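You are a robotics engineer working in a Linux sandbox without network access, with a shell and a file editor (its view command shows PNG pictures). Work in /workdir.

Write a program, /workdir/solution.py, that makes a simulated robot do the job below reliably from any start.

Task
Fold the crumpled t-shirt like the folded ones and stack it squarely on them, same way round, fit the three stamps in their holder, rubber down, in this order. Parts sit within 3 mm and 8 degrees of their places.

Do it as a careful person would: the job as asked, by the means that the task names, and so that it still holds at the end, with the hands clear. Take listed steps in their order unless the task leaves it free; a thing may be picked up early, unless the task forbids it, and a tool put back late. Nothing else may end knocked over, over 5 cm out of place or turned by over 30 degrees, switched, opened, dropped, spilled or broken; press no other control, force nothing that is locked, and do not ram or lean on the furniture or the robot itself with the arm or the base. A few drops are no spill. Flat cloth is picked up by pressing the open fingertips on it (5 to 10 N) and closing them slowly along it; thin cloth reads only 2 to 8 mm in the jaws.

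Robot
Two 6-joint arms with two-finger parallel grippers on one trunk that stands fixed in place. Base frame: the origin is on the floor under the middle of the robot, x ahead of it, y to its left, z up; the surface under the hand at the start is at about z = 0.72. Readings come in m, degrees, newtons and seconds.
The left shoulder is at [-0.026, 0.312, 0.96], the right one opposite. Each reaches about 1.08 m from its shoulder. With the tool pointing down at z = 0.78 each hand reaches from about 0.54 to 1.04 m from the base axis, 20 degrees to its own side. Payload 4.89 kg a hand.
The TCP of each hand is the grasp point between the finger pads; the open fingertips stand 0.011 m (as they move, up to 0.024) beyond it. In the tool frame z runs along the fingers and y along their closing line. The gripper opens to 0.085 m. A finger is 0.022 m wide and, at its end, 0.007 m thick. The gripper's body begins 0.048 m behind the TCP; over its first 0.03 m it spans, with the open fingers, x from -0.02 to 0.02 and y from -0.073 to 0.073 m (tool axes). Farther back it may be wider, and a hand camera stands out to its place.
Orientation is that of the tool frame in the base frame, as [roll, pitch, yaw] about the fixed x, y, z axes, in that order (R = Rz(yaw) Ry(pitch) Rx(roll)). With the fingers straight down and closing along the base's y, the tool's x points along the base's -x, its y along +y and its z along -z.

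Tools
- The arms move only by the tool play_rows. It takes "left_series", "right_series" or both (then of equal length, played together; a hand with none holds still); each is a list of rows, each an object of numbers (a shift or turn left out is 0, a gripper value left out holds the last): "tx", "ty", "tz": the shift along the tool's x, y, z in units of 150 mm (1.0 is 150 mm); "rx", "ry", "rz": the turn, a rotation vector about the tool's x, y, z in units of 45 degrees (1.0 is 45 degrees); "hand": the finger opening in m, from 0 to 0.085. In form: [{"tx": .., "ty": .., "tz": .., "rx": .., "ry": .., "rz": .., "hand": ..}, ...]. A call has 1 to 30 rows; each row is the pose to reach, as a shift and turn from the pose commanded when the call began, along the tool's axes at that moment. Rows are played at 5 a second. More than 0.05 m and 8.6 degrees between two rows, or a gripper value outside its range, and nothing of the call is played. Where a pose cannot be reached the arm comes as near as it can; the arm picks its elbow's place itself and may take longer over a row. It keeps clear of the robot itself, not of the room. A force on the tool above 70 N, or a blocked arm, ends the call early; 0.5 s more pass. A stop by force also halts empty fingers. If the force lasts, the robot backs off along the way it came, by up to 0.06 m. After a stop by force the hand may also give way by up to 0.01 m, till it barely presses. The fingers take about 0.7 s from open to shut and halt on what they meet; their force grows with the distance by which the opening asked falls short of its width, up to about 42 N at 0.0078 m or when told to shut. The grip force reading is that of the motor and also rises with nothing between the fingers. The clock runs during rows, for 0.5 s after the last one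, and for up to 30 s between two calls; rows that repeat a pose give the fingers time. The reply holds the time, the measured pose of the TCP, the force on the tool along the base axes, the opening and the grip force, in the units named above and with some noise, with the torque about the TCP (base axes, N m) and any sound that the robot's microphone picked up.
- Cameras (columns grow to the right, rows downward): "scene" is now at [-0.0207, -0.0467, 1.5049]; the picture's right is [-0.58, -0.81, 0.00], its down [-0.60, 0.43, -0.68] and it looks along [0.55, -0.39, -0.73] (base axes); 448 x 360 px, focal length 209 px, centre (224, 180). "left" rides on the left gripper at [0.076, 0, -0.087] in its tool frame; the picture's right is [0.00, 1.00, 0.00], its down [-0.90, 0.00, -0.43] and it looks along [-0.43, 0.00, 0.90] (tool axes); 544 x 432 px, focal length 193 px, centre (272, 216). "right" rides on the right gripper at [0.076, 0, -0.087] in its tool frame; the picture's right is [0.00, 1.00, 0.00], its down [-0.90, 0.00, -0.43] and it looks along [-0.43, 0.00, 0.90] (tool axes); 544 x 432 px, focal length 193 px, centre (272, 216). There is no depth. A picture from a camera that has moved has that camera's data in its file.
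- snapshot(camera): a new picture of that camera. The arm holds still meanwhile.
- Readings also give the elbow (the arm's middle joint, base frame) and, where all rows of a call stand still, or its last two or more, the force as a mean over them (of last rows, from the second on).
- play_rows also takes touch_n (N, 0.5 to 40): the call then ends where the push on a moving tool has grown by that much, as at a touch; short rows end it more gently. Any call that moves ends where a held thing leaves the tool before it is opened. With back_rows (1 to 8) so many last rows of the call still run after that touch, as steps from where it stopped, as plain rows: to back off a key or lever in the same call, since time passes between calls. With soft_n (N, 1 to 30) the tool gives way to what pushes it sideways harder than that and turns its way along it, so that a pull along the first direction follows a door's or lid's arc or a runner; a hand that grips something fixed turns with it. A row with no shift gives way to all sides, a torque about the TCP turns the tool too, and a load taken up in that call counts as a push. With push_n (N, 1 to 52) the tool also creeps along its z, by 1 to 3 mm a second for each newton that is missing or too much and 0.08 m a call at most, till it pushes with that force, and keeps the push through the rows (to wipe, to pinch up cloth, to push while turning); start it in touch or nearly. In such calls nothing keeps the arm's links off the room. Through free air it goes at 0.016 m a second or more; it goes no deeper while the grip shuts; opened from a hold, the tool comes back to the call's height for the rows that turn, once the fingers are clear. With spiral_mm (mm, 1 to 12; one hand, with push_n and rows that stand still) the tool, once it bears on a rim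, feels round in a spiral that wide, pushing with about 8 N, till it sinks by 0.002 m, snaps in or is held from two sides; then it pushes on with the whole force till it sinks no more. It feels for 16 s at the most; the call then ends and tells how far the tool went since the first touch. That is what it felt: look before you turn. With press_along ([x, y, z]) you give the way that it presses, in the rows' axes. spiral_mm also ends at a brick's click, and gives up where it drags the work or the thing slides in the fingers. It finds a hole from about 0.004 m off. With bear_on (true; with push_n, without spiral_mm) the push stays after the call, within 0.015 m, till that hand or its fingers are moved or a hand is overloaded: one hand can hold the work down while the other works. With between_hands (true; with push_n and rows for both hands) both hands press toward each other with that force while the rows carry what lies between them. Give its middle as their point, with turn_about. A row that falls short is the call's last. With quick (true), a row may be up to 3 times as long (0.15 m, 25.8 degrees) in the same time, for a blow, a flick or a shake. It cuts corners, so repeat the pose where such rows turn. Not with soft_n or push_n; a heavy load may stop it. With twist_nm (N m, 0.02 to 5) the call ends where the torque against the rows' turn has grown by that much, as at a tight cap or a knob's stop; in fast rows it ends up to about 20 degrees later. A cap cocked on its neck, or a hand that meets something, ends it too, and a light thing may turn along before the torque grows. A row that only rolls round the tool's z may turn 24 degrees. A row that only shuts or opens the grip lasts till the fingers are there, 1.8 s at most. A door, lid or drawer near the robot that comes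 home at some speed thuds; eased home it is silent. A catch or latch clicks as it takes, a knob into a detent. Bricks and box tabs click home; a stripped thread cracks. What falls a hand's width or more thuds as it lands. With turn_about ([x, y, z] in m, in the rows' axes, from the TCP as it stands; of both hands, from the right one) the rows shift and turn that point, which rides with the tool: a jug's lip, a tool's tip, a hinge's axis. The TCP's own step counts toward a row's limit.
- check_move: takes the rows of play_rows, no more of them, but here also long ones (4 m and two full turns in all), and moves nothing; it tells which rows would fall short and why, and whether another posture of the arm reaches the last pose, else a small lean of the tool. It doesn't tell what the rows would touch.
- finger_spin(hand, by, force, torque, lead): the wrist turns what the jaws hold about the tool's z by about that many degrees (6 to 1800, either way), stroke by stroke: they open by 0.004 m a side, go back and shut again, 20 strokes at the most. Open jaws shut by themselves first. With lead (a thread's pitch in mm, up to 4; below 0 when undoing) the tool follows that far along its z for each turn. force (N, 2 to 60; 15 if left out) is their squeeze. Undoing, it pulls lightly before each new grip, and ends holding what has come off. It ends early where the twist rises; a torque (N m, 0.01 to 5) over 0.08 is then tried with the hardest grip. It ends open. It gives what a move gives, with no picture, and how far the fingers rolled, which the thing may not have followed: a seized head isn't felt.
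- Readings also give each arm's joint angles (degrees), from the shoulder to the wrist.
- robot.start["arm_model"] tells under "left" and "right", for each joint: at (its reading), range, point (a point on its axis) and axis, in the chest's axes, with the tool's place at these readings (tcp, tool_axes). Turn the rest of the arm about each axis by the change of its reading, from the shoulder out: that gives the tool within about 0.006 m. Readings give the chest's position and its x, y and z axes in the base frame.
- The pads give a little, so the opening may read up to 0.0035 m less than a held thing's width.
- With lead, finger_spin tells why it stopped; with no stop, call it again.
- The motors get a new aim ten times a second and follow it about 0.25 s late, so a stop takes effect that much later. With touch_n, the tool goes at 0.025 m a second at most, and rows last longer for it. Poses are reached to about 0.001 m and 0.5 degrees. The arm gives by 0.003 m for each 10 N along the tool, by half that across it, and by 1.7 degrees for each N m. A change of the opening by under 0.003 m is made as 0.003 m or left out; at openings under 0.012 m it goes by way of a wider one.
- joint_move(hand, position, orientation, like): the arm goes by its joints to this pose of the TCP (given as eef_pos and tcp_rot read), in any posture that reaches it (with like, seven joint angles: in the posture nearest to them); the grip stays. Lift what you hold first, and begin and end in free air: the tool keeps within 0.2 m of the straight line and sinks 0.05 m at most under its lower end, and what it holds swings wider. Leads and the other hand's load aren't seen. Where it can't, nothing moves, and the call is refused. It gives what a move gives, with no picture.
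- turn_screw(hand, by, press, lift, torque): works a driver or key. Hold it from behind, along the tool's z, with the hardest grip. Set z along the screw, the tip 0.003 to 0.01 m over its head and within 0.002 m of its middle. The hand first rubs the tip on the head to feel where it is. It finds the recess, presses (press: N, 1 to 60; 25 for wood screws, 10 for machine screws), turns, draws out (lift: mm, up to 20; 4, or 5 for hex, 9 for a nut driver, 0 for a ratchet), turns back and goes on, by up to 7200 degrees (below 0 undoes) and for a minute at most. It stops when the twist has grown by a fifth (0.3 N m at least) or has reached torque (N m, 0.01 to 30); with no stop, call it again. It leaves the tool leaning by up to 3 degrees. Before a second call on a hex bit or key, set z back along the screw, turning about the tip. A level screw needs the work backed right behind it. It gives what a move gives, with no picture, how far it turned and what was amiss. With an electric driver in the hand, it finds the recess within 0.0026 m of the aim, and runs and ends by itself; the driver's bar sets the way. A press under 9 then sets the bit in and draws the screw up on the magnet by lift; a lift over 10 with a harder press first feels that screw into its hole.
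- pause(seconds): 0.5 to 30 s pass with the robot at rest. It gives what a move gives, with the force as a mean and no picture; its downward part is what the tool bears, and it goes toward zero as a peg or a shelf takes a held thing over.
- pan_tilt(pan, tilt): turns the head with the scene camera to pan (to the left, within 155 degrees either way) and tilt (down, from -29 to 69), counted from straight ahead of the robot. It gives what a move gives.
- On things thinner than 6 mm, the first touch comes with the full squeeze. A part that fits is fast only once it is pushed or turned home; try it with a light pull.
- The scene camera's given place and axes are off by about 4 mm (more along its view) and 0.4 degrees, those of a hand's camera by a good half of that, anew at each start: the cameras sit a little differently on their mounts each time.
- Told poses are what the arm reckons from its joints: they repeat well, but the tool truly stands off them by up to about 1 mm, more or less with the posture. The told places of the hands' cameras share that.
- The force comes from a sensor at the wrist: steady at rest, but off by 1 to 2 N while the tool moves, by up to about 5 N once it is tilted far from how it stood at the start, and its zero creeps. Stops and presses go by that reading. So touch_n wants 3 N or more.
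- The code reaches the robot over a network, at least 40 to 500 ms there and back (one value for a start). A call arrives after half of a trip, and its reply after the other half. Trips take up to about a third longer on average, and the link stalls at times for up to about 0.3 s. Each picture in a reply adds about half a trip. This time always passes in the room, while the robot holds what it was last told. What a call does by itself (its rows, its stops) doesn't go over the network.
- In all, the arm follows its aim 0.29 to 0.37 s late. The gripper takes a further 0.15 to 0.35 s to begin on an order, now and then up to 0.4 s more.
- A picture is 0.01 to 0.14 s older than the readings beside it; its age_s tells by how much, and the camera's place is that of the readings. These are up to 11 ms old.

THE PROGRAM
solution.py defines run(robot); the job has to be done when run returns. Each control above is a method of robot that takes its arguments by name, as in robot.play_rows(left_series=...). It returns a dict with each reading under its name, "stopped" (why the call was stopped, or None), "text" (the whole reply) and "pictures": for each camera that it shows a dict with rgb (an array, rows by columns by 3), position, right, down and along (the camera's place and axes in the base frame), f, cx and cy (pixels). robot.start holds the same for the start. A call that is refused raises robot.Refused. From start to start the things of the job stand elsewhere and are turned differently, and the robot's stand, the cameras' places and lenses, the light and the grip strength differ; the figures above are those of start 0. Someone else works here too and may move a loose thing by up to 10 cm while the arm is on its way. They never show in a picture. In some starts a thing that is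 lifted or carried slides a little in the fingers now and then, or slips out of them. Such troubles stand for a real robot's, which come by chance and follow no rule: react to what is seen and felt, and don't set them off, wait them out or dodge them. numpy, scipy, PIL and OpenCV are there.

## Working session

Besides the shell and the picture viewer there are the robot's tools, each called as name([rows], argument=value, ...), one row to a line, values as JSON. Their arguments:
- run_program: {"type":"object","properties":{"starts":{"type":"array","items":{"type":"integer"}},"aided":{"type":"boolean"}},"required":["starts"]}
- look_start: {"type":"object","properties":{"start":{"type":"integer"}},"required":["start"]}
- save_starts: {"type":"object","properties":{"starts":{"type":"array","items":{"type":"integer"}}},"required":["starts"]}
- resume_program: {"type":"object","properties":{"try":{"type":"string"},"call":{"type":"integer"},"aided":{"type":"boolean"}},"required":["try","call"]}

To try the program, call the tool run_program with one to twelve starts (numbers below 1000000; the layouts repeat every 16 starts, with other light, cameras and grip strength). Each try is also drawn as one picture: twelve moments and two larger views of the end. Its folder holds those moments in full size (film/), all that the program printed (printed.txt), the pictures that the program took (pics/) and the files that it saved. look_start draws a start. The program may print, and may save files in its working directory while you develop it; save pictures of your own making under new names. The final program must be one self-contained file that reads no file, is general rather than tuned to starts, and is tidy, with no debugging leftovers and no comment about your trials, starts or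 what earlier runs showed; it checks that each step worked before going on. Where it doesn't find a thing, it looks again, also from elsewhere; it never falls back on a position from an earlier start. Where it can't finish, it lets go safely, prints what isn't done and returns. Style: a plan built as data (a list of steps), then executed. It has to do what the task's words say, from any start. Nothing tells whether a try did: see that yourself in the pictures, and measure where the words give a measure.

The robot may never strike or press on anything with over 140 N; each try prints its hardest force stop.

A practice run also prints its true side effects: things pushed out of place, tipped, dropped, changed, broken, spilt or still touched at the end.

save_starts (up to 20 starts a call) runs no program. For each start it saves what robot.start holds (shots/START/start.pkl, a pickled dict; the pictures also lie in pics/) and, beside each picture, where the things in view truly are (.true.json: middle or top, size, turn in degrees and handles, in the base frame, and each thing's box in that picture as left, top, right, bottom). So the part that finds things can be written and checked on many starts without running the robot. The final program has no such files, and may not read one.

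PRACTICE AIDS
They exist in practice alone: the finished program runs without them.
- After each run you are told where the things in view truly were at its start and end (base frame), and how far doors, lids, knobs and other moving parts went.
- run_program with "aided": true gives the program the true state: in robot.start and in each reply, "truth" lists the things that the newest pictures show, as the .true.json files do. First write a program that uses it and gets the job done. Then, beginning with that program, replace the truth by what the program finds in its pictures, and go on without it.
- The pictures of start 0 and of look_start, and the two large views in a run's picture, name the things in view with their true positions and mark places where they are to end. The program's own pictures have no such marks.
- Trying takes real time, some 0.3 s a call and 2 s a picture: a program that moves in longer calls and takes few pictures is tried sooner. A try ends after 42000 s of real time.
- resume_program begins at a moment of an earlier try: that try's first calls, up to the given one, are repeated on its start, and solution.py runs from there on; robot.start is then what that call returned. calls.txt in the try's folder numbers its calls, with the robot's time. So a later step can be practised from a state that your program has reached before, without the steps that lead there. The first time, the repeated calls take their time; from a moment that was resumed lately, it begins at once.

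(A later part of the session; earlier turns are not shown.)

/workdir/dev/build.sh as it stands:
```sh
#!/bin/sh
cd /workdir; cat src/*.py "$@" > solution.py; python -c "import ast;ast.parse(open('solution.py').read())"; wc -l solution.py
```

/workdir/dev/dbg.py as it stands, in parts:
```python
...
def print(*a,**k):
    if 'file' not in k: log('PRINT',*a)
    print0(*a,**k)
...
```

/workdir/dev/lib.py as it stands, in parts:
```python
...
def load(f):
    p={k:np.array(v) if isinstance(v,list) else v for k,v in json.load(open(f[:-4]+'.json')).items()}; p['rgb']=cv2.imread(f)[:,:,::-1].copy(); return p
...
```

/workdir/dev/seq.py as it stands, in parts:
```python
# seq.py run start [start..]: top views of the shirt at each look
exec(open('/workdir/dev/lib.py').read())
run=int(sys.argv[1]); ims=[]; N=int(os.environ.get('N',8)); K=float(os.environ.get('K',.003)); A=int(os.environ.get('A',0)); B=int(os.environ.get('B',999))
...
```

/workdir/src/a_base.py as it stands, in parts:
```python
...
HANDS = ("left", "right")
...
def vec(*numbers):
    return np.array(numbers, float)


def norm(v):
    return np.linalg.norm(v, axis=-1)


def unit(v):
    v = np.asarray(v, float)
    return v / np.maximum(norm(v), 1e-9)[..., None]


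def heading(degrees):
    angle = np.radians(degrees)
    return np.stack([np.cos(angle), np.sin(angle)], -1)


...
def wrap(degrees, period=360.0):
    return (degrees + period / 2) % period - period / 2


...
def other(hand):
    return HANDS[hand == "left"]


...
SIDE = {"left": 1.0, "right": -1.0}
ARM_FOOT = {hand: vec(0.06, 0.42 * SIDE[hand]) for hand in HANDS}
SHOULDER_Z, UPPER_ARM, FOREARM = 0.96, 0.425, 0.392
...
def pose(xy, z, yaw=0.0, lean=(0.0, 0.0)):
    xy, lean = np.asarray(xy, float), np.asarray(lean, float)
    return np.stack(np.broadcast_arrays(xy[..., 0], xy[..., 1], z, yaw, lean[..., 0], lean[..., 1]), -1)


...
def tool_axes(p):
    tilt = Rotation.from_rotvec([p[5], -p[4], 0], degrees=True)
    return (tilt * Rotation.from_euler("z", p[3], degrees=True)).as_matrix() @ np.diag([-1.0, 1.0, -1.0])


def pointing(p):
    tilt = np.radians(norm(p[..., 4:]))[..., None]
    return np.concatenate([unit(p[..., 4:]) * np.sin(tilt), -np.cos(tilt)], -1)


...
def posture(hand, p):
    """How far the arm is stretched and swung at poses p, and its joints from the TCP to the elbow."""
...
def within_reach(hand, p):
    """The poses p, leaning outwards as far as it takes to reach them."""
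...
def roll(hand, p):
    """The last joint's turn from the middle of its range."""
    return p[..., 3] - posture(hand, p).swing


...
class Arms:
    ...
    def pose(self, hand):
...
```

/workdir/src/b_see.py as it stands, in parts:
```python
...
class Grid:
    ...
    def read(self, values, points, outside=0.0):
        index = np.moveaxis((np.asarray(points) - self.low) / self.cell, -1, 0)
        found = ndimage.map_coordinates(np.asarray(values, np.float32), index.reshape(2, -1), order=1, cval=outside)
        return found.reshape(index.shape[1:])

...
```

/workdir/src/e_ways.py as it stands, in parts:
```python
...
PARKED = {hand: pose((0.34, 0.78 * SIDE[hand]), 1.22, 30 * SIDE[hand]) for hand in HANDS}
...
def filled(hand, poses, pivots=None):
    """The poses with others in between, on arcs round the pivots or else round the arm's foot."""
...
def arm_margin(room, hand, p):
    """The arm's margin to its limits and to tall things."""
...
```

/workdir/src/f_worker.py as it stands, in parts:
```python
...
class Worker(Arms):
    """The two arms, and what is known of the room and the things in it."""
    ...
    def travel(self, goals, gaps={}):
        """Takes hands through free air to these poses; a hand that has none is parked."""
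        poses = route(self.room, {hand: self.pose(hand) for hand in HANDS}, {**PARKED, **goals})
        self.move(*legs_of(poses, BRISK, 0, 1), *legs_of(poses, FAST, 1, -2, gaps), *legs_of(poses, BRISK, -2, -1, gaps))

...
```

View /workdir/tmp/a.png

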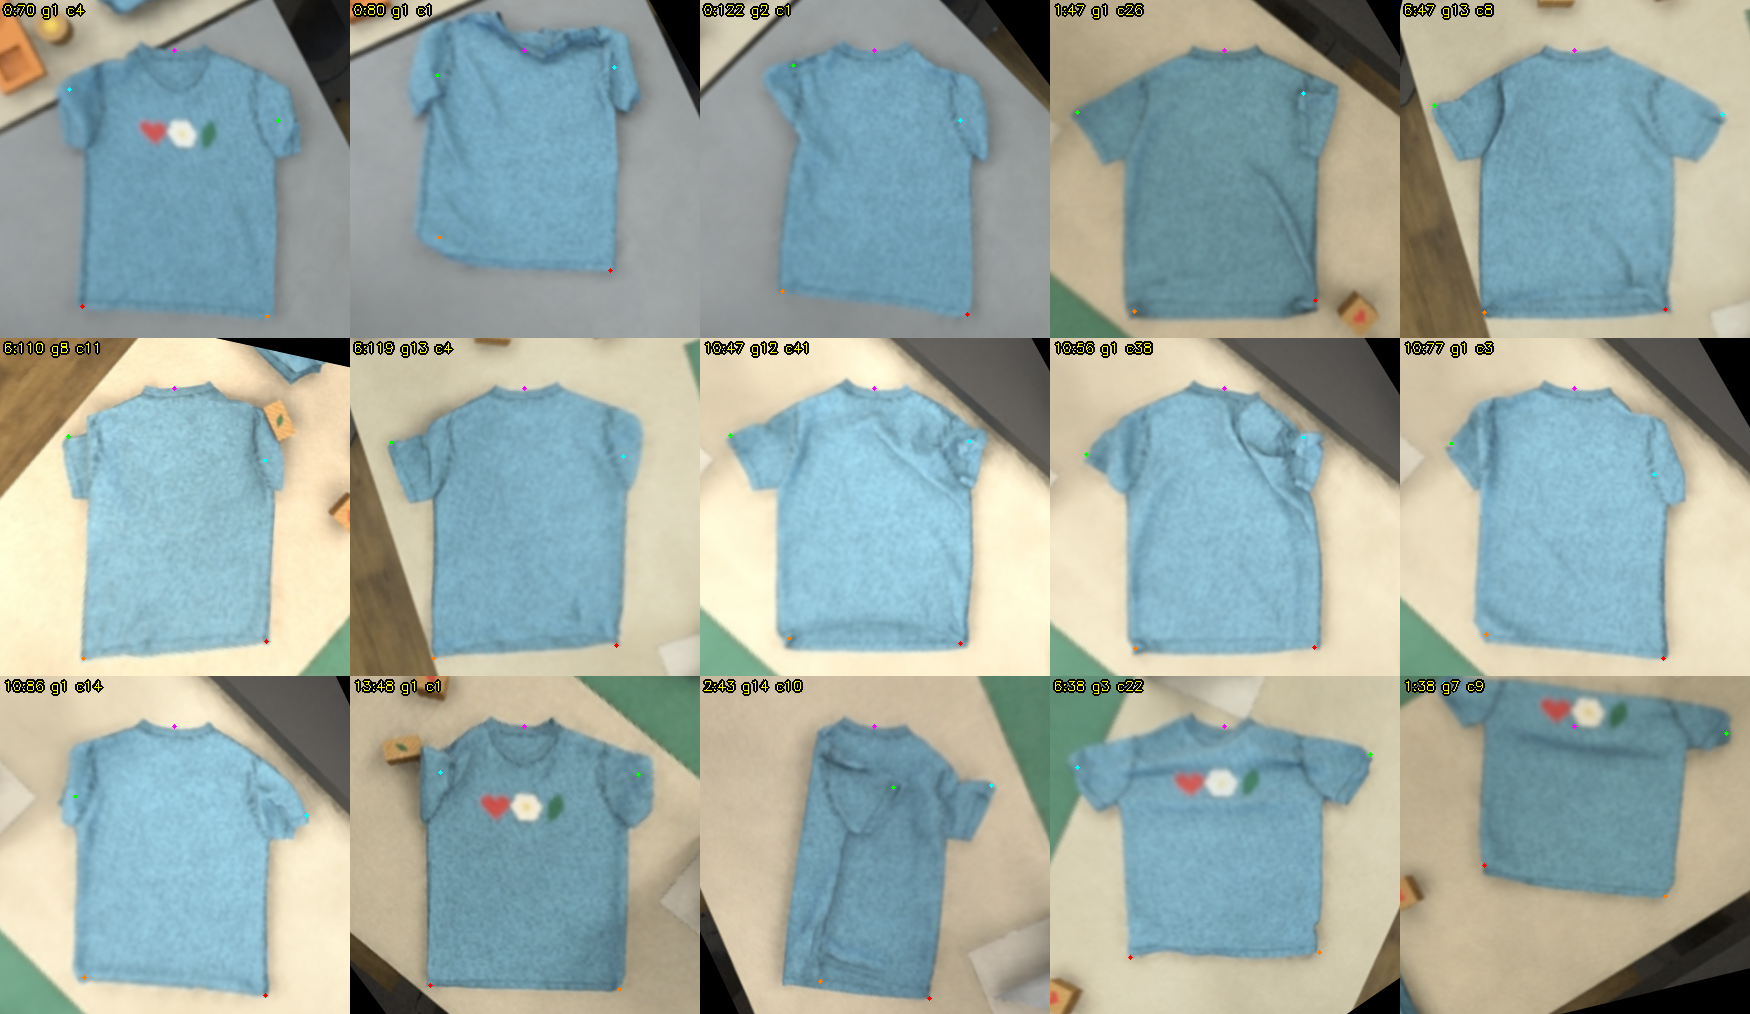

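```bash
cd /workdir && grep -l check_move dev/*.py; grep -rh -i "check" runs/00[2-6]*/printed.txt 2>/dev/null | head -5 | cut -c1-400; cat dev/e3.py | head -40; python - <<'E'
import pickle
s=pickle.load(open('/workdir/shots/0/start.pkl','rb')); print(s.keys()); print(s['arm_model']['left'])
E
```

```text
dev/dbg.py
dev/e4.py
def yaw_for(d):
    a=np.degrees(np.arctan2(d[1],d[0]))-90
    return (a+90)%180-90
def pinch(b,h,xy,d,g,push):
    R=down(yaw_for(d)); z=.72+tip(g)
    b.go({h:([*xy,.86],R),'v':.1,'g'+h[0]:g},{h:([*xy,z+.015],R)},{h:([*xy,z+(.004 if push else .001)],R),'v':.008})
    if push: b.grip([h],[g,g]+list(np.linspace(g,0,5)[1:]),push_n=7)
    else:
        b.play({h:[(A(*xy,.72+tip(x)+.0005),R,x) for x in np.linspace(g,0,5)[1:]]})
def run(robot):
    b=Bot(robot); L=b.layout()
    along,inset,g,push={1:(0,.02,.04,1),2:(1,.005,.05,1),8:(0,.02,.04,0),12:(1,.005,.05,0),14:(0,.015,.07,1),11:(1,.03,.03,1)}[L]
    t=b.shirt(); c=A(*t['centre'][:2]); k=A(*t['own_corners'][3][:2]); d=unit(c-k)
    edge={1:.19,2:.24,8:.24,12:.24,14:.19,11:.24}[L]; x0=edge+.17; y0={1:0,2:.05,8:-.05,12:.05,14:-.02,11:-.05}[L]
    b.call('pan_tilt',pan=0,tilt=50)
    b.go(dict(right=([.42,-.42,1.15],rot([1,0,0],70)@down(-90)),left=([.36,.25,1.0],None),v=.1))
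    pinch(b,'left',k+d*inset,d if along else A(-d[1],d[0]),g,push)
    b.snap('left')
    b.go(dict(left=(b.pos('left')+[0,0,.1],None)),dict(left=([x0,y0-.05,1.42],None),v=.08))
    b.snap('right'); b.snap('scene'); b.snap('left'); b.tell()
    cs=np.array(b.shirt()['own_corners']); hang=1.42-cs[:,2].min(); log('hang',hang)
    ya=y0-.28
    b.go(dict(left=([x0,ya,.72+hang+.02],None),right=([.40,-.65,1.15],down(0)),v=.07),dict(left=([x0,ya+hang*.95,.82],None),v=.07))
    b.snap('scene'); b.tell()
    b.go(dict(right=([x0+.05,ya+.05,1.1],None),v=.1))
    b.snap('right')
    cs=np.array(b.shirt()['own_corners'])[:,:2]; P=b.pos('left')[:2]
    k=cs[np.argmax(np.linalg.norm(cs-P,axis=1))]; d=unit(P-k)
    pinch(b,'right',k+d*inset,d if along else A(-d[1],d[0]),g,push)
    b.snap('right')
    w=np.linalg.norm(b.pos('left')-b.pos('right')); ym=y0+.05
    b.go(dict(left=([x0,ym+w/2,1.15],None),right=([x0,ym-w/2,1.15],None),v=.07))
    b.go(dict(left=([x0,ym+w/2+.1,1.15],None),right=([x0,ym-w/2-.1,1.15],None),v=.01),touch_n=4)
    b.snap('scene'); b.snap('right'); b.snap('left'); b.tell()
    l,r=b.pos('left'),b.pos('right'); l[1]-=.005; r[1]+=.005
    at=lambda x,z,v: dict(left=([x,l[1],z],None),right=([x,r[1],z],None),v=v)
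    b.go(at(edge+.3,1.08,.06),at(edge+.05,.77,.06))
    b.grip(['left','right'],[.05])
    b.go(at(edge+.05,.9,.06),dict(left=([.45,.45,1.15],down()),right=([.5,-.3,1.15],down()),v=.1))
    b.snap('scene'); b.snap('right'); b.tell()
dict_keys(['stopped', 'text', 't', 'left_eef_pos', 'left_tcp_rot', 'left_contact_force', 'left_moment', 'left_finger_gap', 'left_grasp_force', 'left_joint angles', 'left_elbow', 'right_eef_pos', 'right_tcp_rot', 'right_contact_force', 'right_moment', 'right_finger_gap', 'right_grasp_force', 'right_joint angles', 'right_elbow', 'chest position', 'chest axes', 'head pan, tilt', 'pictures', 'arm_model'])
{'at': [38.42, 21.03, 0.0, 85.98, 107.03, 90.01, 38.43], 'range': [[-170.0, 170.0], [-95.0, 112.0], [0.0, 0.0], [2.0, 164.0], [-66.0, 273.0], [-170.0, 170.0], [-175.0, 175.0]], 'point': [[0.06, 0.42, 0.0], [-0.0258, 0.3119, 0.0], [-0.0258, 0.3119, 0.0], [0.1752, 0.3197, 0.3967], [0.4688, 0.0868, 0.282], [0.3899, -0.0127, 0.282], [0.4683, -0.0749, 0.182]], 'axis': [[0.0, 0.0, -1.0], [0.6214, 0.7835, 0.0], [0.0, 0.0, 0.0], [0.6214, 0.7835, 0.0], [-0.6214, -0.7835, 0.0], [0.7835, -0.6214, 0.0003], [-0.0003, 0.0, 1.0]], 'slides': [False, False, False, False, False, False, False], 'tcp': [0.4683, -0.0749, 0.04], 'tool_axes': [[-1.0, -0.0002, -0.0003], [-0.0002, 1.0, 0.0], [0.0003, 0.0, -1.0]]}
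```

```bash
cd /workdir && cat > dev/caps.py <<'E'

def links_of(hand, p):
    post=posture(hand,p); tcp,wrist,knuckle,fe,elbow=np.moveaxis(post.joints,-2,0)
    aside=np.concatenate([heading(post.swing-90*SIDE[hand]),np.zeros(post.swing.shape+(1,))],-1)
    sh=np.broadcast_to(np.append(ARM_FOOT[hand],SHOULDER_Z),tcp.shape); along=pointing(p)
    back=np.concatenate([-heading(p[...,3]),np.zeros(p.shape[:-1]+(1,))],-1); back=unit(back-along*np.sum(back*along,-1,keepdims=True)); side=np.cross(along,back)
    L={'base':(sh-(0,0,.16),sh+(0,0,.02),.06),'house':(sh+.038*aside,sh+.158*aside,.06),'upper':(sh+.138*aside,elbow+.138*aside,.05),
       'elbow':(elbow+.027*aside,elbow+.147*aside,.055),'fore':(elbow+.007*aside,fe+.007*aside,.038),'w1':(fe-.006*aside,knuckle,.04),
       'w2':(knuckle,wrist+.1*(wrist-knuckle),.04),'tool':(wrist-.02*along,tcp-.09*along,.04),'jaw':(tcp-.06*along-.03*side,tcp-.06*along+.03*side,.02),'fing':(tcp-.06*along,tcp+.012*along,.012),
       'cam':(tcp-.1*along+.03*back,tcp-.1*along+.08*back,.02)}
    return np.stack([np.stack(l[:2],-2) for l in L.values()],-3),vec(*[l[2] for l in L.values()]),list(L)
def segdist(A,B):
    a,u=A[...,:,None,0,:],(A[...,1,:]-A[...,0,:])[...,:,None,:]; b,v=B[...,None,:,0,:],(B[...,1,:]-B[...,0,:])[...,None,:,:]
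    dot=lambda x,y:np.sum(x*y,-1,keepdims=True); w=a-b
    uu,vv,uv,uw,vw=dot(u,u),dot(v,v),dot(u,v),dot(u,w),dot(v,w)
    s=np.clip((uv*vw-vv*uw)/(uu*vv-uv**2+1e-12),0,1); t=np.clip((uv*s+vw)/vv,0,1); s=np.clip((uv*t-uw)/uu,0,1)
    return norm(w+s*u-t*v)
def pairs(l,r):
    (A,ra,n),(B,rb,_)=links_of('left',l),links_of('right',r); return segdist(A,B)-ra[:,None]-rb
E
cat > dev/e8.py <<'E'

import pickle
def rows_to(w,P):
    out={}
    for h,ps in P.items():
        f=w.pose(h); ax=tool_axes(f); out[h+'_series']=[dict(zip(("tx","ty","tz","rx","ry","rz"),[*(ax.T@(p[:3]-f[:3])/.15),*(Rotation.from_matrix(ax.T@tool_axes(p)).as_rotvec(degrees=True)/45)])) for p in ps]
    return out
def run(robot):
    w=Worker(robot); rng=np.random.default_rng(int(abs(robot.start['left_eef_pos'][0]*1e4+robot.start['head pan, tilt'][0]*100))); D=[]; t0=time.time()
    w.travel({h:pose((.55,.4*SIDE[h]),1.15) for h in HANDS}); N={h:w.pose(h) for h in HANDS}
    while time.time()-t0<420:
        kind=rng.choice(['two','two','park','body']); c=vec(rng.uniform(.2,.7),rng.uniform(-.5,.5)); z=rng.choice([.75,.78,.9,1.1]); B={}
        for h in HANDS:
            p=pose(c+rng.normal(0,.07,2),z,0,heading(rng.uniform(0,360))*rng.choice([0,0,15,30,45])); p=within_reach(h,p); p[3]=posture(h,p).swing+rng.uniform(-140,140); B[h]=p
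        h=HANDS[rng.integers(2)]
        if kind=='park':
            B[h][:2]=(rng.uniform(.2,.45),-SIDE[h]*rng.uniform(.1,.55)); B[h]=within_reach(h,B[h]); o=other(h); a=rng.uniform(0,110)*SIDE[o]; B[o]=pose(ARM_FOOT[o]+.45*heading(a),1.2,a)
        if kind=='body':
            B[h][:3]=(rng.uniform(0.05,.3),rng.uniform(-.3,.3) if rng.random()<.7 else SIDE[h]*rng.uniform(.6,.9),rng.choice([.75,.75,.8,.9,1.1])); B[h][4:]=heading(rng.normal(0,60))*rng.choice([0,15,30,45]); B[h][3]=posture(h,B[h]).swing+rng.uniform(-140,140); B[other(h)]=PARKED[other(h)]
        if any(abs(wrap(B[h][3]-N[h][3]))>170 or abs(B[h][3]-N[h][3])>170 for h in HANDS): continue
        T=np.linspace(0,1,201); P={}
        for h in HANDS:
            f=filled(h,np.array([N[h],B[h]])); f=np.column_stack([np.interp(T,np.linspace(0,1,5),col) for col in f.T]); P[h]=f
        ok=np.min([arm_margin(None,h,P[h]) for h in HANDS],0)>0; n=201 if ok.all() else ok.argmin()
        if n<60: continue
        m=pairs(P['left'][:n],P['right'][:n]).min((-1,-2))
        if kind=='body':
            if m.min()<.05: continue
            i0,i1=n//2,n-1
        else:
            if m.min()>.02: continue
            i0=np.argmax(m<.07); i1=np.argmax(m<-.03) if m.min()<-.03 else n-1
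        idx=np.r_[np.linspace(0,i0,7)[1:-1],np.linspace(i0,i1,22)].astype(int); Q={h:P[h][idx] for h in HANDS}
        try: r=robot.check_move(**rows_to(w,Q))
        except robot.Refused as e: D.append((kind,Q,'REF '+str(e))); continue
        D.append((kind,Q,r['text']))
    pickle.dump(D,open('checks.pkl','wb')); print0(len(D))
E
sh dev/build.sh dev/dbg.py dev/caps.py dev/e8.py
```

```text
1657 solution.py
```

run_program(starts=[1,2,8])

```text
start 1: the program ran to its end; ended at 88 s after 510 calls; force stops 0; side effects: none; picture: runs/013_start1/film.png
truly, at the start (base frame, m): blue t-shirt middle [0.362, -0.058, 0.755], its own corners (two of the hem, then the upper outer ends) [[0.321, -0.079, 0.723], [0.362, -0.072, 0.721], [0.43, -0.11, 0.721], [0.308, 0.031, 0.721]], the middle of its top edge [0.407, -0.027, 0.727], 21% lying open; square stamp middle [0.479, 0.431, 0.736], turned 176.0 degrees; round stamp middle [0.515, 0.659, 0.736], turned -97.0 degrees; oblong stamp middle [0.515, 0.524, 0.736], turned 156.0 degrees; folded blue t-shirt middle [0.333, 0.603, 0.751], turned -89.0 degrees; folded blue t-shirt middle [0.344, 0.596, 0.73], turned -91.0 degrees; gift crate leaflet middle [0.641, -0.33, 0.853], turned 90.0 degrees; short divider middle [0.83, -0.175, 0.751], turned 180.0 degrees
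truly, at the end (base frame, m): blue t-shirt middle [0.362, -0.058, 0.755], its own corners (two of the hem, then the upper outer ends) [[0.321, -0.079, 0.723], [0.362, -0.072, 0.721], [0.43, -0.11, 0.721], [0.308, 0.031, 0.721]], the middle of its top edge [0.407, -0.027, 0.727], 21% lying open; square stamp middle [0.479, 0.431, 0.736], turned 176.0 degrees; round stamp middle [0.515, 0.659, 0.736], turned -97.0 degrees; oblong stamp middle [0.515, 0.524, 0.736], turned 156.0 degrees; gift crate leaflet middle [0.641, -0.33, 0.853], turned 90.0 degrees
509

start 2: the program ran to its end; ended at 128 s after 331 calls; force stops 0; side effects: none; picture: runs/013_start2/film.png
truly, at the start (base frame, m): blue t-shirt middle [0.385, -0.039, 0.755], its own corners (two of the hem, then the upper outer ends) [[0.339, -0.042, 0.723], [0.379, -0.051, 0.721], [0.426, -0.114, 0.721], [0.372, 0.064, 0.721]], the middle of its top edge [0.439, -0.029, 0.726], 21% lying open; square stamp middle [0.56, 0.57, 0.736], turned -78.0 degrees; round stamp middle [0.568, 0.74, 0.736], turned -101.0 degrees; oblong stamp middle [0.68, 0.457, 0.736], turned 18.0 degrees; gift crate leaflet middle [0.691, -0.28, 0.853], turned 90.0 degrees; folded blue t-shirt middle [0.382, 0.668, 0.751], turned -86.0 degrees
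truly, at the end (base frame, m): blue t-shirt middle [0.385, -0.039, 0.755], its own corners (two of the hem, then the upper outer ends) [[0.339, -0.042, 0.723], [0.379, -0.051, 0.721], [0.426, -0.114, 0.721], [0.372, 0.064, 0.721]], the middle of its top edge [0.439, -0.029, 0.726], 21% lying open; square stamp middle [0.56, 0.57, 0.736], turned -78.0 degrees; round stamp middle [0.568, 0.74, 0.736], turned -101.0 degrees; oblong stamp middle [0.68, 0.457, 0.736], turned 18.0 degrees; gift crate leaflet middle [0.691, -0.28, 0.853], turned 90.0 degrees
330

start 8: the program ran to its end; ended at 67 s after 630 calls; force stops 0; side effects: none; picture: runs/013_start8/film.png
truly, at the start (base frame, m): blue t-shirt middle [0.392, -0.117, 0.755], its own corners (two of the hem, then the upper outer ends) [[0.348, -0.132, 0.723], [0.39, -0.13, 0.721], [0.451, -0.178, 0.721], [0.351, -0.021, 0.721]], the middle of its top edge [0.441, -0.092, 0.727], 21% lying open; square stamp middle [0.592, 0.339, 0.736], turned -30.0 degrees; round stamp middle [0.564, 0.628, 0.736], turned -96.0 degrees; oblong stamp middle [0.552, 0.505, 0.736], turned -2.0 degrees; folded blue t-shirt middle [0.378, 0.56, 0.751], turned -87.0 degrees; folded blue t-shirt middle [0.39, 0.553, 0.73], turned -90.0 degrees
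truly, at the end (base frame, m): blue t-shirt middle [0.392, -0.117, 0.755], its own corners (two of the hem, then the upper outer ends) [[0.348, -0.132, 0.723], [0.39, -0.13, 0.721], [0.451, -0.178, 0.721], [0.351, -0.021, 0.721]], the middle of its top edge [0.441, -0.092, 0.727], 21% lying open; square stamp middle [0.592, 0.339, 0.736], turned -30.0 degrees; round stamp middle [0.564, 0.628, 0.736], turned -96.0 degrees; oblong stamp middle [0.552, 0.505, 0.736], turned -2.0 degrees; gift crate leaflet middle [0.691, -0.38, 0.853], turned 90.0 degrees
629
```

```bash
cd /workdir; cat > tmp/t.py <<'E'
exec(open('/workdir/dev/lib.py').read()); exec(open('/workdir/dev/caps.py').read()); import re
D=sum((pickle.load(open(f,'rb')) for f in glob.glob('/workdir/runs/013_*/checks.pkl')),[])
print(Counter((k,re.sub(r'[-\d.]+','#',t)[:150]) for k,q,t in D).most_common(14))
for k,q,t in D[:5]: print(k,t[:700])
E
python tmp/t.py
```

```text
[((np.str_('two'), 'every row is in reach'), 527), ((np.str_('body'), 'every row is in reach'), 363), ((np.str_('two'), 'left hand would fall short: row # (row #: the arm would meet the other arm; short by # m and # degrees; another posture of the arm reaches the last po'), 60), ((np.str_('two'), 'right hand would fall short: row # (row #: the arm would meet the other arm; short by # m and # degrees; another posture of the arm reaches the last p'), 43), ((np.str_('park'), 'every row is in reach'), 28), ((np.str_('two'), 'right hand would fall short: row #, # (row #: the arm would meet the other arm; short by # m and # degrees; another posture of the arm reaches the las'), 18), ((np.str_('two'), 'left hand would fall short: row #, #, #, #, # (row #: the arm would meet the other arm; short by # m and # degrees; another posture of the arm reaches'),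 18), ((np.str_('two'), 'left hand would fall short: row #, #, #, # (row #: the arm would meet the other arm; short by # m and # degrees; another posture of the arm reaches th'), 17), ((np.str_('two'), 'left hand would fall short: row #, # (row #: the arm would meet the other arm; short by # m and # degrees; another posture of the arm reaches the last'), 17), ((np.str_('two'), 'right hand would fall short: row #, #, #, # (row #: the arm would meet the other arm; short by # m and # degrees; another posture of the arm reaches t'), 16), ((np.str_('body'), "left hand would fall short: row #, # (row #: the arm would meet the robot's body; short by # m and # degrees; no clear posture reaches the last pose f"), 15), ((np.str_('two'), 'left hand would fall short: row #, #, # (row #: the arm would meet the other arm; short by # m and # degrees; another posture of the arm reaches the l'), 15), ((np.str_('two'), 'right hand would fall short: row #, #, #, #, #, # (row #: the arm would meet the other arm; short by # m and # degrees; another posture of the arm rea'), 13), ((np.str_('body'), "right hand would fall short: row #, # (row #: the arm would meet the robot's body; short by # m and # degrees; no clear posture reaches the last pose "), 13)]
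body right hand would fall short: row 25, 26, 27 (row 25: the arm would meet the robot's body; short by 0.014 m and 3.0 degrees; no clear posture reaches the last pose from here; it does with the tool turned by [9.0, 12.0, 1.0] degrees about the base axes)
body every row is in reach
park left hand would fall short: row 13, 14, 15, 16, 17, 18 (row 13: the arm would meet the other arm; short by 0.008 m and 1.0 degrees; no clear posture reaches the last pose from here; it does with the tool turned by [-16.0, 25.0, -4.0] degrees about the base axes)
body every row is in reach
two left hand would fall short: row 21, 22, 23, 24, 25, 26, 27 (row 21: the arm would meet the other arm; short by 0.004 m and 0.0 degrees; another posture of the arm reaches the last pose)
```

```bash
cd /workdir && cat > tmp/t.py <<'E'
exec(open('/workdir/dev/lib.py').read()); exec(open('/workdir/dev/caps.py').read()); import re
D=sum((pickle.load(open(f,'rb')) for f in glob.glob('/workdir/runs/013_*/checks.pkl')),[])
N={h:pose((.55,.4*SIDE[h]),1.15) for h in HANDS}; names=links_of('left',N['left'])[2]
def first(t,h):
    m=re.search(h+r' hand would fall short: row (\d+)[^(]*\(row \d+: ([^;]*); short by ([\d.]+)',t); return (int(m[1])-1,m[2],float(m[3])) if m else None
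print(Counter(f[1] for k,q,t in D for h in HANDS for f in [first(t,h)] if f))
for hyp in ('both','frozen'):
    pos=[];neg=[]
    for k,q,t in D:
        for h in HANDS:
            f=first(t,h); o=other(h); Q={h:q[h],o:q[o] if hyp=='both' else np.broadcast_to(N[o],q[o].shape)}
            M=pairs(Q['left'],Q['right']); M=M if h=='left' else M.transpose(0,2,1)
            if f and 'other arm' in f[1]: i=np.unravel_index(M[f[0]].argmin(),M.shape[1:]); pos.append((M[f[0]].min(),names[i[0]],names[i[1]]))
            if not f: neg.append(M.min())
    print(hyp,'pos',np.percentile([p[0] for p in pos],[0,5,25,50,75,95,100]),'neg',np.percentile(neg,[0,1,5,25,50]))
    C={}
    for m,a,b in pos: C.setdefault((a,b),[]).append(m)
    for kk,v in sorted(C.items(),key=lambda kv:-len(kv[1]))[:22]: print('   ',kk,len(v),(np.percentile(v,[0,25,50,75,100])*1000).round())
E
python tmp/t.py
```

```text
Counter({'the arm would meet the other arm': 448, "the arm would meet the robot's body": 128, "the arm can't take that pose from this posture": 6, 'joint 1 at its end (1 is at the shoulder)': 1})
both pos [-0.0347 -0.026  -0.0122 -0.0051  0.0105  0.0322  0.0568] neg [-0.0394 -0.0348 -0.0336 -0.0312 -0.01  ]
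    ('w2', 'w2') 89 [-26. -13. -11.  -8.   5.]
    ('tool', 'tool') 37 [-35. -22. -15.  -6.   2.]
    ('tool', 'house') 30 [ 0.  5. 11. 19. 31.]
    ('tool', 'w2') 25 [-16. -10.  -8.  -5.   3.]
    ('w2', 'tool') 23 [-15.  -6.  -2.   1.   5.]
    ('w2', 'house') 20 [-4.  6. 11. 16. 25.]
    ('w2', 'upper') 19 [-10.   2.  18.  26.  36.]
    ('tool', 'cam') 19 [-34. -24. -17. -13.   1.]
    ('tool', 'upper') 16 [-17.  -0.  15.  24.  40.]
    ('cam', 'house') 16 [-2.  7. 10. 18. 23.]
    ('w2', 'w1') 15 [-17. -10.  -5.  -1.  15.]
    ('jaw', 'jaw') 15 [-34. -26. -19. -15.  18.]
    ('cam', 'upper') 14 [-13.  -7.  15.  27.  44.]
    ('cam', 'tool') 13 [-32. -28. -12.  -8.  -2.]
    ('w1', 'house') 10 [-4.  4.  9. 14. 19.]
    ('w1', 'w2') 10 [-32. -12.  -6.  -3.  13.]
    ('tool', 'elbow') 10 [35. 38. 40. 41. 49.]
    ('cam', 'cam') 9 [-30. -26. -19.  -6.  11.]
    ('w1', 'upper') 8 [10. 25. 28. 30. 42.]
    ('jaw', 'house') 8 [17. 25. 29. 36. 57.]
    ('tool', 'jaw') 7 [-19. -12.  -7.  -0.  13.]
    ('w1', 'tool') 6 [-27.  -1.   4.   8.  22.]
frozen pos [-0.0279  0.0295  0.071   0.1046  0.1876  0.4098  0.4962] neg [-0.0428  0.0045  0.0616  0.2663  0.4094]
    ('w1', 'house') 54 [ -4.  76.  90. 125. 402.]
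    ('tool', 'jaw') 43 [ 55. 124. 225. 249. 406.]
    ('tool', 'fing') 35 [ 65. 100. 137. 160. 288.]
    ('w2', 'w1') 31 [ 45.  72.  80.  92. 341.]
    ('cam', 'house') 29 [ 21. 105. 136. 195. 362.]
    ('w2', 'jaw') 25 [ 69. 130. 172. 225. 345.]
    ('w1', 'upper') 24 [ 35.  62.  88.  98. 118.]
    ('w2', 'house') 24 [ 24.  39.  54. 113. 348.]
    ('house', 'house') 24 [410. 410. 412. 414. 450.]
    ('tool', 'house') 22 [-17.  33.  78. 141. 412.]
    ('w2', 'upper') 22 [ -5.  58.  69.  78. 196.]
    ('w2', 'fing') 19 [ 40. 113. 120. 151. 253.]
    ('tool', 'cam') 19 [  4.  51.  65.  84. 121.]
    ('w2', 'fore') 13 [51. 59. 68. 74. 91.]
    ('jaw', 'house') 13 [-28. 107. 179. 278. 325.]
    ('elbow', 'elbow') 5 [388. 396. 403. 416. 496.]
    ('tool', 'upper') 5 [-11.  -5.  37. 102. 236.]
    ('tool', 'w1') 5 [ 50.  55.  68. 179. 246.]
    ('cam', 'upper') 5 [ 33.  49.  57.  62. 194.]
    ('jaw', 'jaw') 5 [ 23.  25.  49.  55. 110.]
    ('w2', 'cam') 5 [ 94. 107. 109. 158. 161.]
    ('cam', 'jaw') 5 [-16.  98. 148. 167. 389.]
```

```bash
cd /workdir && cat > tmp/t.py <<'E'
exec(open('/workdir/dev/lib.py').read()); exec(open('/workdir/dev/caps.py').read()); import re
from scipy.optimize import least_squares
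D=sum((pickle.load(open(f,'rb')) for f in glob.glob('/workdir/runs/013_*/checks.pkl')),[])
names=links_of('left',PARKED['left'])[2]
def first(t,h):
    m=re.search(h+r' hand would fall short: row (\d+)[^(]*\(row \d+: ([^;]*); short by ([\d.]+)',t); return (int(m[1])-1,m[2],float(m[3])) if m else None
POS=[];NEG=[];BP=[];BN=[]
for k,q,t in D:
    F={h:first(t,h) for h in HANDS}; fs=[(f,h) for h,f in F.items() if f]
    n=min([f[0] for f,h in fs],default=len(q['left']))
    if k!='body' and n>0: NEG.append((q['left'][n-1],q['right'][n-1]))
    if k=='body' and n>0:
        for h in HANDS: BN.append((h,q[h][n-1]))
    if fs:
        f,h=min(fs)
        if 'other arm' in f[1]: POS.append((q['left'][n],q['right'][n],f[2]))
        elif 'body' in f[1]: BP.append((h,q[h][n],f[2]))
        else: print(h,f,q[h][n],posture(h,q[h][n])[:2],roll(h,q[h][n]))
pickle.dump((POS,NEG,BP,BN),open('tmp/cal.pkl','wb'))
MP=pairs(np.array([p[0] for p in POS]),np.array([p[1] for p in POS])); MN=pairs(np.array([p[0] for p in NEG]),np.array([p[1] for p in NEG]))
for nm,M in (('pos',MP),('neg',MN)):
    C={}
    for m in M: i=np.unravel_index(m.argmin(),m.shape); C.setdefault(tuple(sorted((names[i[0]],names[i[1]]))),[]).append(m.min())
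    print(nm)
    for kk,v in sorted(C.items(),key=lambda kv:-len(kv[1]))[:24]: print('   ',kk,len(v),(np.percentile(v,[0,25,50,75,100])*1000).round())
E
python tmp/t.py
```

```text
left (15, "the arm can't take that pose from this posture", 0.011) [  0.2524   0.2597   1.1132 -19.2958  29.5778 -14.7229] (np.float64(0.34130833878712374), np.float64(36.20826377269152)) -55.504082361128525
left (23, "the arm can't take that pose from this posture", 0.013) [  0.1455   0.6376   1.1037 123.4805  -5.3443  41.289 ] (np.float64(0.2722956871303979), np.float64(118.73958445586959)) 4.740880128045831
left (22, 'joint 1 at its end (1 is at the shoulder)', 0.005) [ 0.1212  0.6194  1.105  81.7396 38.2256 13.3626] (np.float64(0.3904321185524995), np.float64(172.0026068257549)) -90.26302529283036
left (20, "the arm can't take that pose from this posture", 0.013) [  0.1388   0.213    1.1072 -30.711    4.9716 -25.1462] (np.float64(0.3930905899040242), np.float64(29.295324086822582)) -60.006349922277224
left (24, "the arm can't take that pose from this posture", 0.011) [ 0.1475  0.6423  1.1025 69.0313  7.5748 27.4786] (np.float64(0.3584138990116859), np.float64(152.9011463304224)) -83.86988609716845
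left (24, "the arm can't take that pose from this posture", 0.011) [  0.1352   0.1758   1.1025 -33.3821  -6.4903 -42.2502] (np.float64(0.39045317197654167), np.float64(50.76446101114528)) -84.14655757205084
right (26, "the arm can't take that pose from this posture", 0.009) [ 0.2512 -0.2855  1.1    34.8839 44.9702  1.6372] (np.float64(0.2514488275363791), np.float64(-8.959096012951207)) 43.842974119369416
pos
    ('w2', 'w2') 82 [-19. -13. -11.  -8.   5.]
    ('tool', 'w2') 45 [-13.  -9.  -5.  -1.   5.]
    ('tool', 'tool') 34 [-35. -21. -14.  -6.   2.]
    ('house', 'tool') 30 [ 0.  5. 11. 19. 31.]
    ('cam', 'tool') 30 [-34. -25. -16.  -9.   1.]
    ('w1', 'w2') 20 [-17.  -9.  -5.   0.  15.]
    ('house', 'w2') 20 [-4.  6. 11. 16. 25.]
    ('upper', 'w2') 19 [-10.   2.  18.  26.  36.]
    ('tool', 'upper') 16 [-17.  -0.  15.  24.  40.]
    ('cam', 'house') 16 [-2.  7. 10. 18. 23.]
    ('cam', 'upper') 14 [-13.  -7.  15.  27.  44.]
    ('jaw', 'jaw') 14 [-34. -28. -19. -15.  18.]
    ('house', 'w1') 11 [-4.  5. 11. 15. 26.]
    ('elbow', 'tool') 10 [35. 38. 40. 41. 49.]
    ('tool', 'w1') 9 [-13.  -4.   1.   6.  22.]
    ('upper', 'w1') 8 [10. 25. 28. 30. 42.]
    ('jaw', 'tool') 8 [-19. -12.  -7.  -3.  13.]
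    ('cam', 'cam') 8 [-30. -25. -17.  -6.  11.]
    ('house', 'jaw') 7 [17. 23. 29. 31. 43.]
    ('elbow', 'w2') 4 [22. 24. 26. 28. 32.]
    ('jaw', 'upper') 4 [22. 27. 29. 30. 32.]
    ('cam', 'jaw') 3 [-31. -22. -12.  -4.   4.]
    ('cam', 'w2') 2 [-10.  -9.  -9.  -8.  -7.]
    ('fore', 'w2') 1 [-9. -9. -9. -9. -9.]
neg
    ('cam', 'tool') 185 [-34. -32. -30. -11.  39.]
    ('w2', 'w2') 156 [-35. -31.  -9.  -3.  27.]
    ('tool', 'w2') 95 [-35. -31.  -8.   0.  10.]
    ('tool', 'tool') 80 [-35. -32. -30.  -9.   8.]
    ('jaw', 'jaw') 71 [-35. -31. -20.  -4. 145.]
    ('jaw', 'tool') 64 [-35. -31. -15.   2. 194.]
    ('cam', 'cam') 44 [-34. -31. -26.  -7.  19.]
    ('w1', 'w2') 38 [-31.   0.   3.  14.  72.]
    ('house', 'tool') 34 [-22.  10.  17.  25.  37.]
    ('upper', 'w2') 26 [-35. -11.  10.  29.  41.]
    ('cam', 'house') 22 [ 1.  9. 13. 19. 27.]
    ('house', 'w2') 22 [-32.   7.  14.  17.  27.]
    ('cam', 'jaw') 22 [-35. -29.   8.  16.  97.]
    ('tool', 'upper') 20 [-36.   1.  13.  28.  47.]
    ('cam', 'upper') 19 [-24.  -1.   9.  31.  46.]
    ('house', 'w1') 14 [-31.   9.  16.  23.  74.]
    ('tool', 'w1') 12 [-31.   4.   6.  12.  31.]
    ('upper', 'w1') 11 [-7. 25. 33. 43. 68.]
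    ('fing', 'fing') 11 [-20. -10.  -7.   4. 196.]
    ('elbow', 'tool') 11 [40. 43. 45. 48. 54.]
    ('house', 'jaw') 6 [22. 26. 33. 34. 38.]
    ('elbow', 'w2') 4 [27. 27. 29. 32. 36.]
    ('jaw', 'upper') 4 [27. 31. 34. 35. 37.]
    ('fore', 'w2') 3 [ 4. 32. 59. 61. 63.]
```

```bash
cd /workdir && cat > tmp/t.py <<'E'
exec(open('/workdir/dev/lib.py').read()); exec(open('/workdir/dev/caps.py').read()); import re
names=links_of('left',PARKED['left'])[2]
for f in glob.glob('/workdir/runs/013_*/checks.pkl'):
    D=pickle.load(open(f,'rb')); n=0
    for k,q,t in D:
        if k=='body': continue
        M=pairs(q['left'],q['right']); i=np.unravel_index(M[-1].argmin(),M.shape[1:])
        if {names[i[0]],names[i[1]]}<={'w2','house','upper'} and M[-1].min()<-.03:
            n+=1
            if n<16: print(k,names[i[0]],names[i[1]],(M[-8:].min((1,2))*1000).round(),'step',[round(norm(q[h][-1,:3]-q[h][-2,:3])*1000) for h in HANDS],q['left'][-1,2].round(2),re.findall(r'(\w+) hand would fall short: (row \d+)[^(]*\([^;]*; short by ([\d.]+)',t))
E
python tmp/t.py
```

```text
park w2 house [ -2.  -7. -11. -16. -20. -25. -29. -32.] step [6, 2] 0.75 [('left', 'row 18', '0.005')]
two w2 w2 [  0.  -4.  -8. -12. -16. -22. -27. -33.] step [2, 7] 0.78 [('right', 'row 23', '0.008')]
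two w2 w2 [  3.  -3.  -8. -13. -18. -23. -28. -33.] step [4, 2] 0.97 []
two w2 w2 [  4.  -2.  -7. -13. -18. -24. -29. -35.] step [3, 3] 1.12 []
two w2 w2 [  0.  -4.  -8. -12. -16. -20. -24. -32.] step [4, 9] 0.8 []
two w2 w2 [  2.   3.   4.  -0.  -9. -13. -22. -30.] step [5, 8] 0.78 [('right', 'row 24', '0.004')]
two w2 w2 [  4.  -1.  -6. -10. -15. -20. -24. -34.] step [4, 9] 0.86 []
two w2 w2 [  4.   3.  -0.  -4. -12. -16. -24. -31.] step [10, 4] 0.91 [('left', 'row 22', '0.01')]
two w2 w2 [ -0.  -4.  -9. -13. -17. -21. -26. -34.] step [8, 1] 1.1 [('left', 'row 22', '0.003')]
two w2 w2 [  2.  -2.  -6. -11. -15. -20. -25. -34.] step [5, 7] 0.81 []
two w2 w2 [  2.  -3.  -8. -13. -17. -22. -26. -31.] step [9, 5] 0.82 [('left', 'row 23', '0.003')]
two w2 w2 [  3.  -2.  -8. -13. -18. -23. -28. -33.] step [2, 5] 0.89 [('right', 'row 22', '0.006')]
two w2 w2 [ -0.  -5.  -9. -13. -17. -22. -26. -34.] step [5, 7] 0.85 []
park w2 upper [  7.   1.  -5.  -5. -12. -18. -24. -30.] step [7, 2] 0.93 [('left', 'row 21', '0.004')]
two w2 w2 [  5.  -1.  -6. -11. -16. -21. -26. -31.] step [4, 2] 0.84 []
two w2 w2 [  2.  -2.  -5.  -8. -12. -16. -21. -31.] step [10, 3] 0.97 [('left', 'row 22', '0.004')]
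two w2 w2 [ 17.  12.   2.  -3.  -8. -17. -22. -31.] step [4, 12] 0.93 [('right', 'row 24', '0.005')]
two upper w2 [  2.  10.  18.  21.   9.  -3. -14. -32.] step [5, 18] 0.91 [('left', 'row 25', '0.003'), ('right', 'row 22', '0.004')]
two w2 w2 [  1.  -3.  -8. -12. -16. -21. -25. -33.] step [5, 6] 0.96 []
two w2 w2 [  0.  -4.  -9. -13. -17. -22. -26. -34.] step [11, 3] 0.92 [('left', 'row 23', '0.006')]
park upper w2 [  1.  -4.  -9. -14. -19. -24. -29. -34.] step [2, 6] 1.2 [('right', 'row 15', '0.004')]
two w2 w2 [  4.  -1.  -6. -11. -16. -21. -26. -31.] step [3, 4] 0.85 []
two w2 w2 [  2.  -4.  -7. -12. -18. -21. -27. -32.] step [6, 5] 0.8 [('left', 'row 23', '0.006')]
two w2 w2 [  4.   0.  -4.  -9. -13. -18. -22. -32.] step [4, 9] 0.96 [('right', 'row 23', '0.003')]
park w2 house [  1.  -3.  -8. -12. -16. -21. -25. -30.] step [6, 4] 0.77 [('left', 'row 15', '0.006')]
two w2 w2 [-17. -20. -22. -24. -24. -26. -26. -32.] step [9, 4] 0.94 [('left', 'row 23', '0.003'), ('right', 'row 25', '0.004')]
two w2 w2 [  1.  -3.  -7. -11. -19. -22. -26. -33.] step [9, 3] 0.94 [('left', 'row 24', '0.01')]
park upper w2 [  1.  -4.  -9. -13. -18. -23. -27. -32.] step [0, 5] 1.2 [('right', 'row 22', '0.004')]
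two w2 w2 [ -7.  -9. -13. -13. -14. -17. -24. -31.] step [7, 3] 1.11 []
park w2 house [  1.  -4. -10. -15. -20. -25. -29. -34.] step [5, 1] 0.79 [('left', 'row 19', '0.007')]
park house w2 [  3.  -3.  -3.  -9. -15. -20. -26. -32.] step [3, 6] 1.2 [('right', 'row 16', '0.006')]
park upper w2 [  2.  -4.  -4. -10. -16. -22. -28. -34.] step [2, 7] 1.2 [('right', 'row 14', '0.007')]
two w2 w2 [  3.  -1.  -5. -10. -14. -18. -22. -31.] step [6, 5] 0.93 []
two w2 w2 [  2.  -2.  -9. -13. -17. -20. -24. -32.] step [5, 10] 0.83 [('right', 'row 23', '0.005')]
park house w2 [  6.   1.  -5. -10. -15. -20. -25. -30.] step [3, 6] 1.2 [('right', 'row 19', '0.003')]
two w2 w2 [  2.  -3.  -7. -12. -16. -20. -25. -33.] step [5, 5] 0.91 []
park upper w2 [  0.   0.  -5. -11. -17. -23. -28. -34.] step [2, 7] 1.2 []
two w2 w2 [  1.  -4.  -7. -12. -17. -21. -26. -31.] step [5, 5] 0.9 [('left', 'row 23', '0.004')]
two w2 w2 [  4.  -0.  -5.  -9. -14. -19. -23. -33.] step [4, 12] 0.83 [('right', 'row 23', '0.004')]
two w2 w2 [  2.  -1.  -8. -11. -17. -20. -26. -32.] step [7, 5] 0.78 []
two w2 w2 [ -9. -13. -15. -18. -20. -21. -25. -35.] step [5, 8] 0.85 []
two w2 w2 [ -8. -11. -15. -18. -20. -24. -28. -32.] step [6, 5] 1.11 [('right', 'row 20', '0.003')]
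park house w2 [ 10.   5.  -1.  -6. -12. -17. -23. -33.] step [6, 14] 1.2 [('right', 'row 21', '0.004')]
two w2 w2 [  2.  -1.  -5. -13. -17. -20. -24. -31.] step [6, 4] 0.92 []
park w2 upper [ -1.  -6. -10. -15. -20. -25. -30. -34.] step [6, 3] 0.9 [('left', 'row 16', '0.004')]
```

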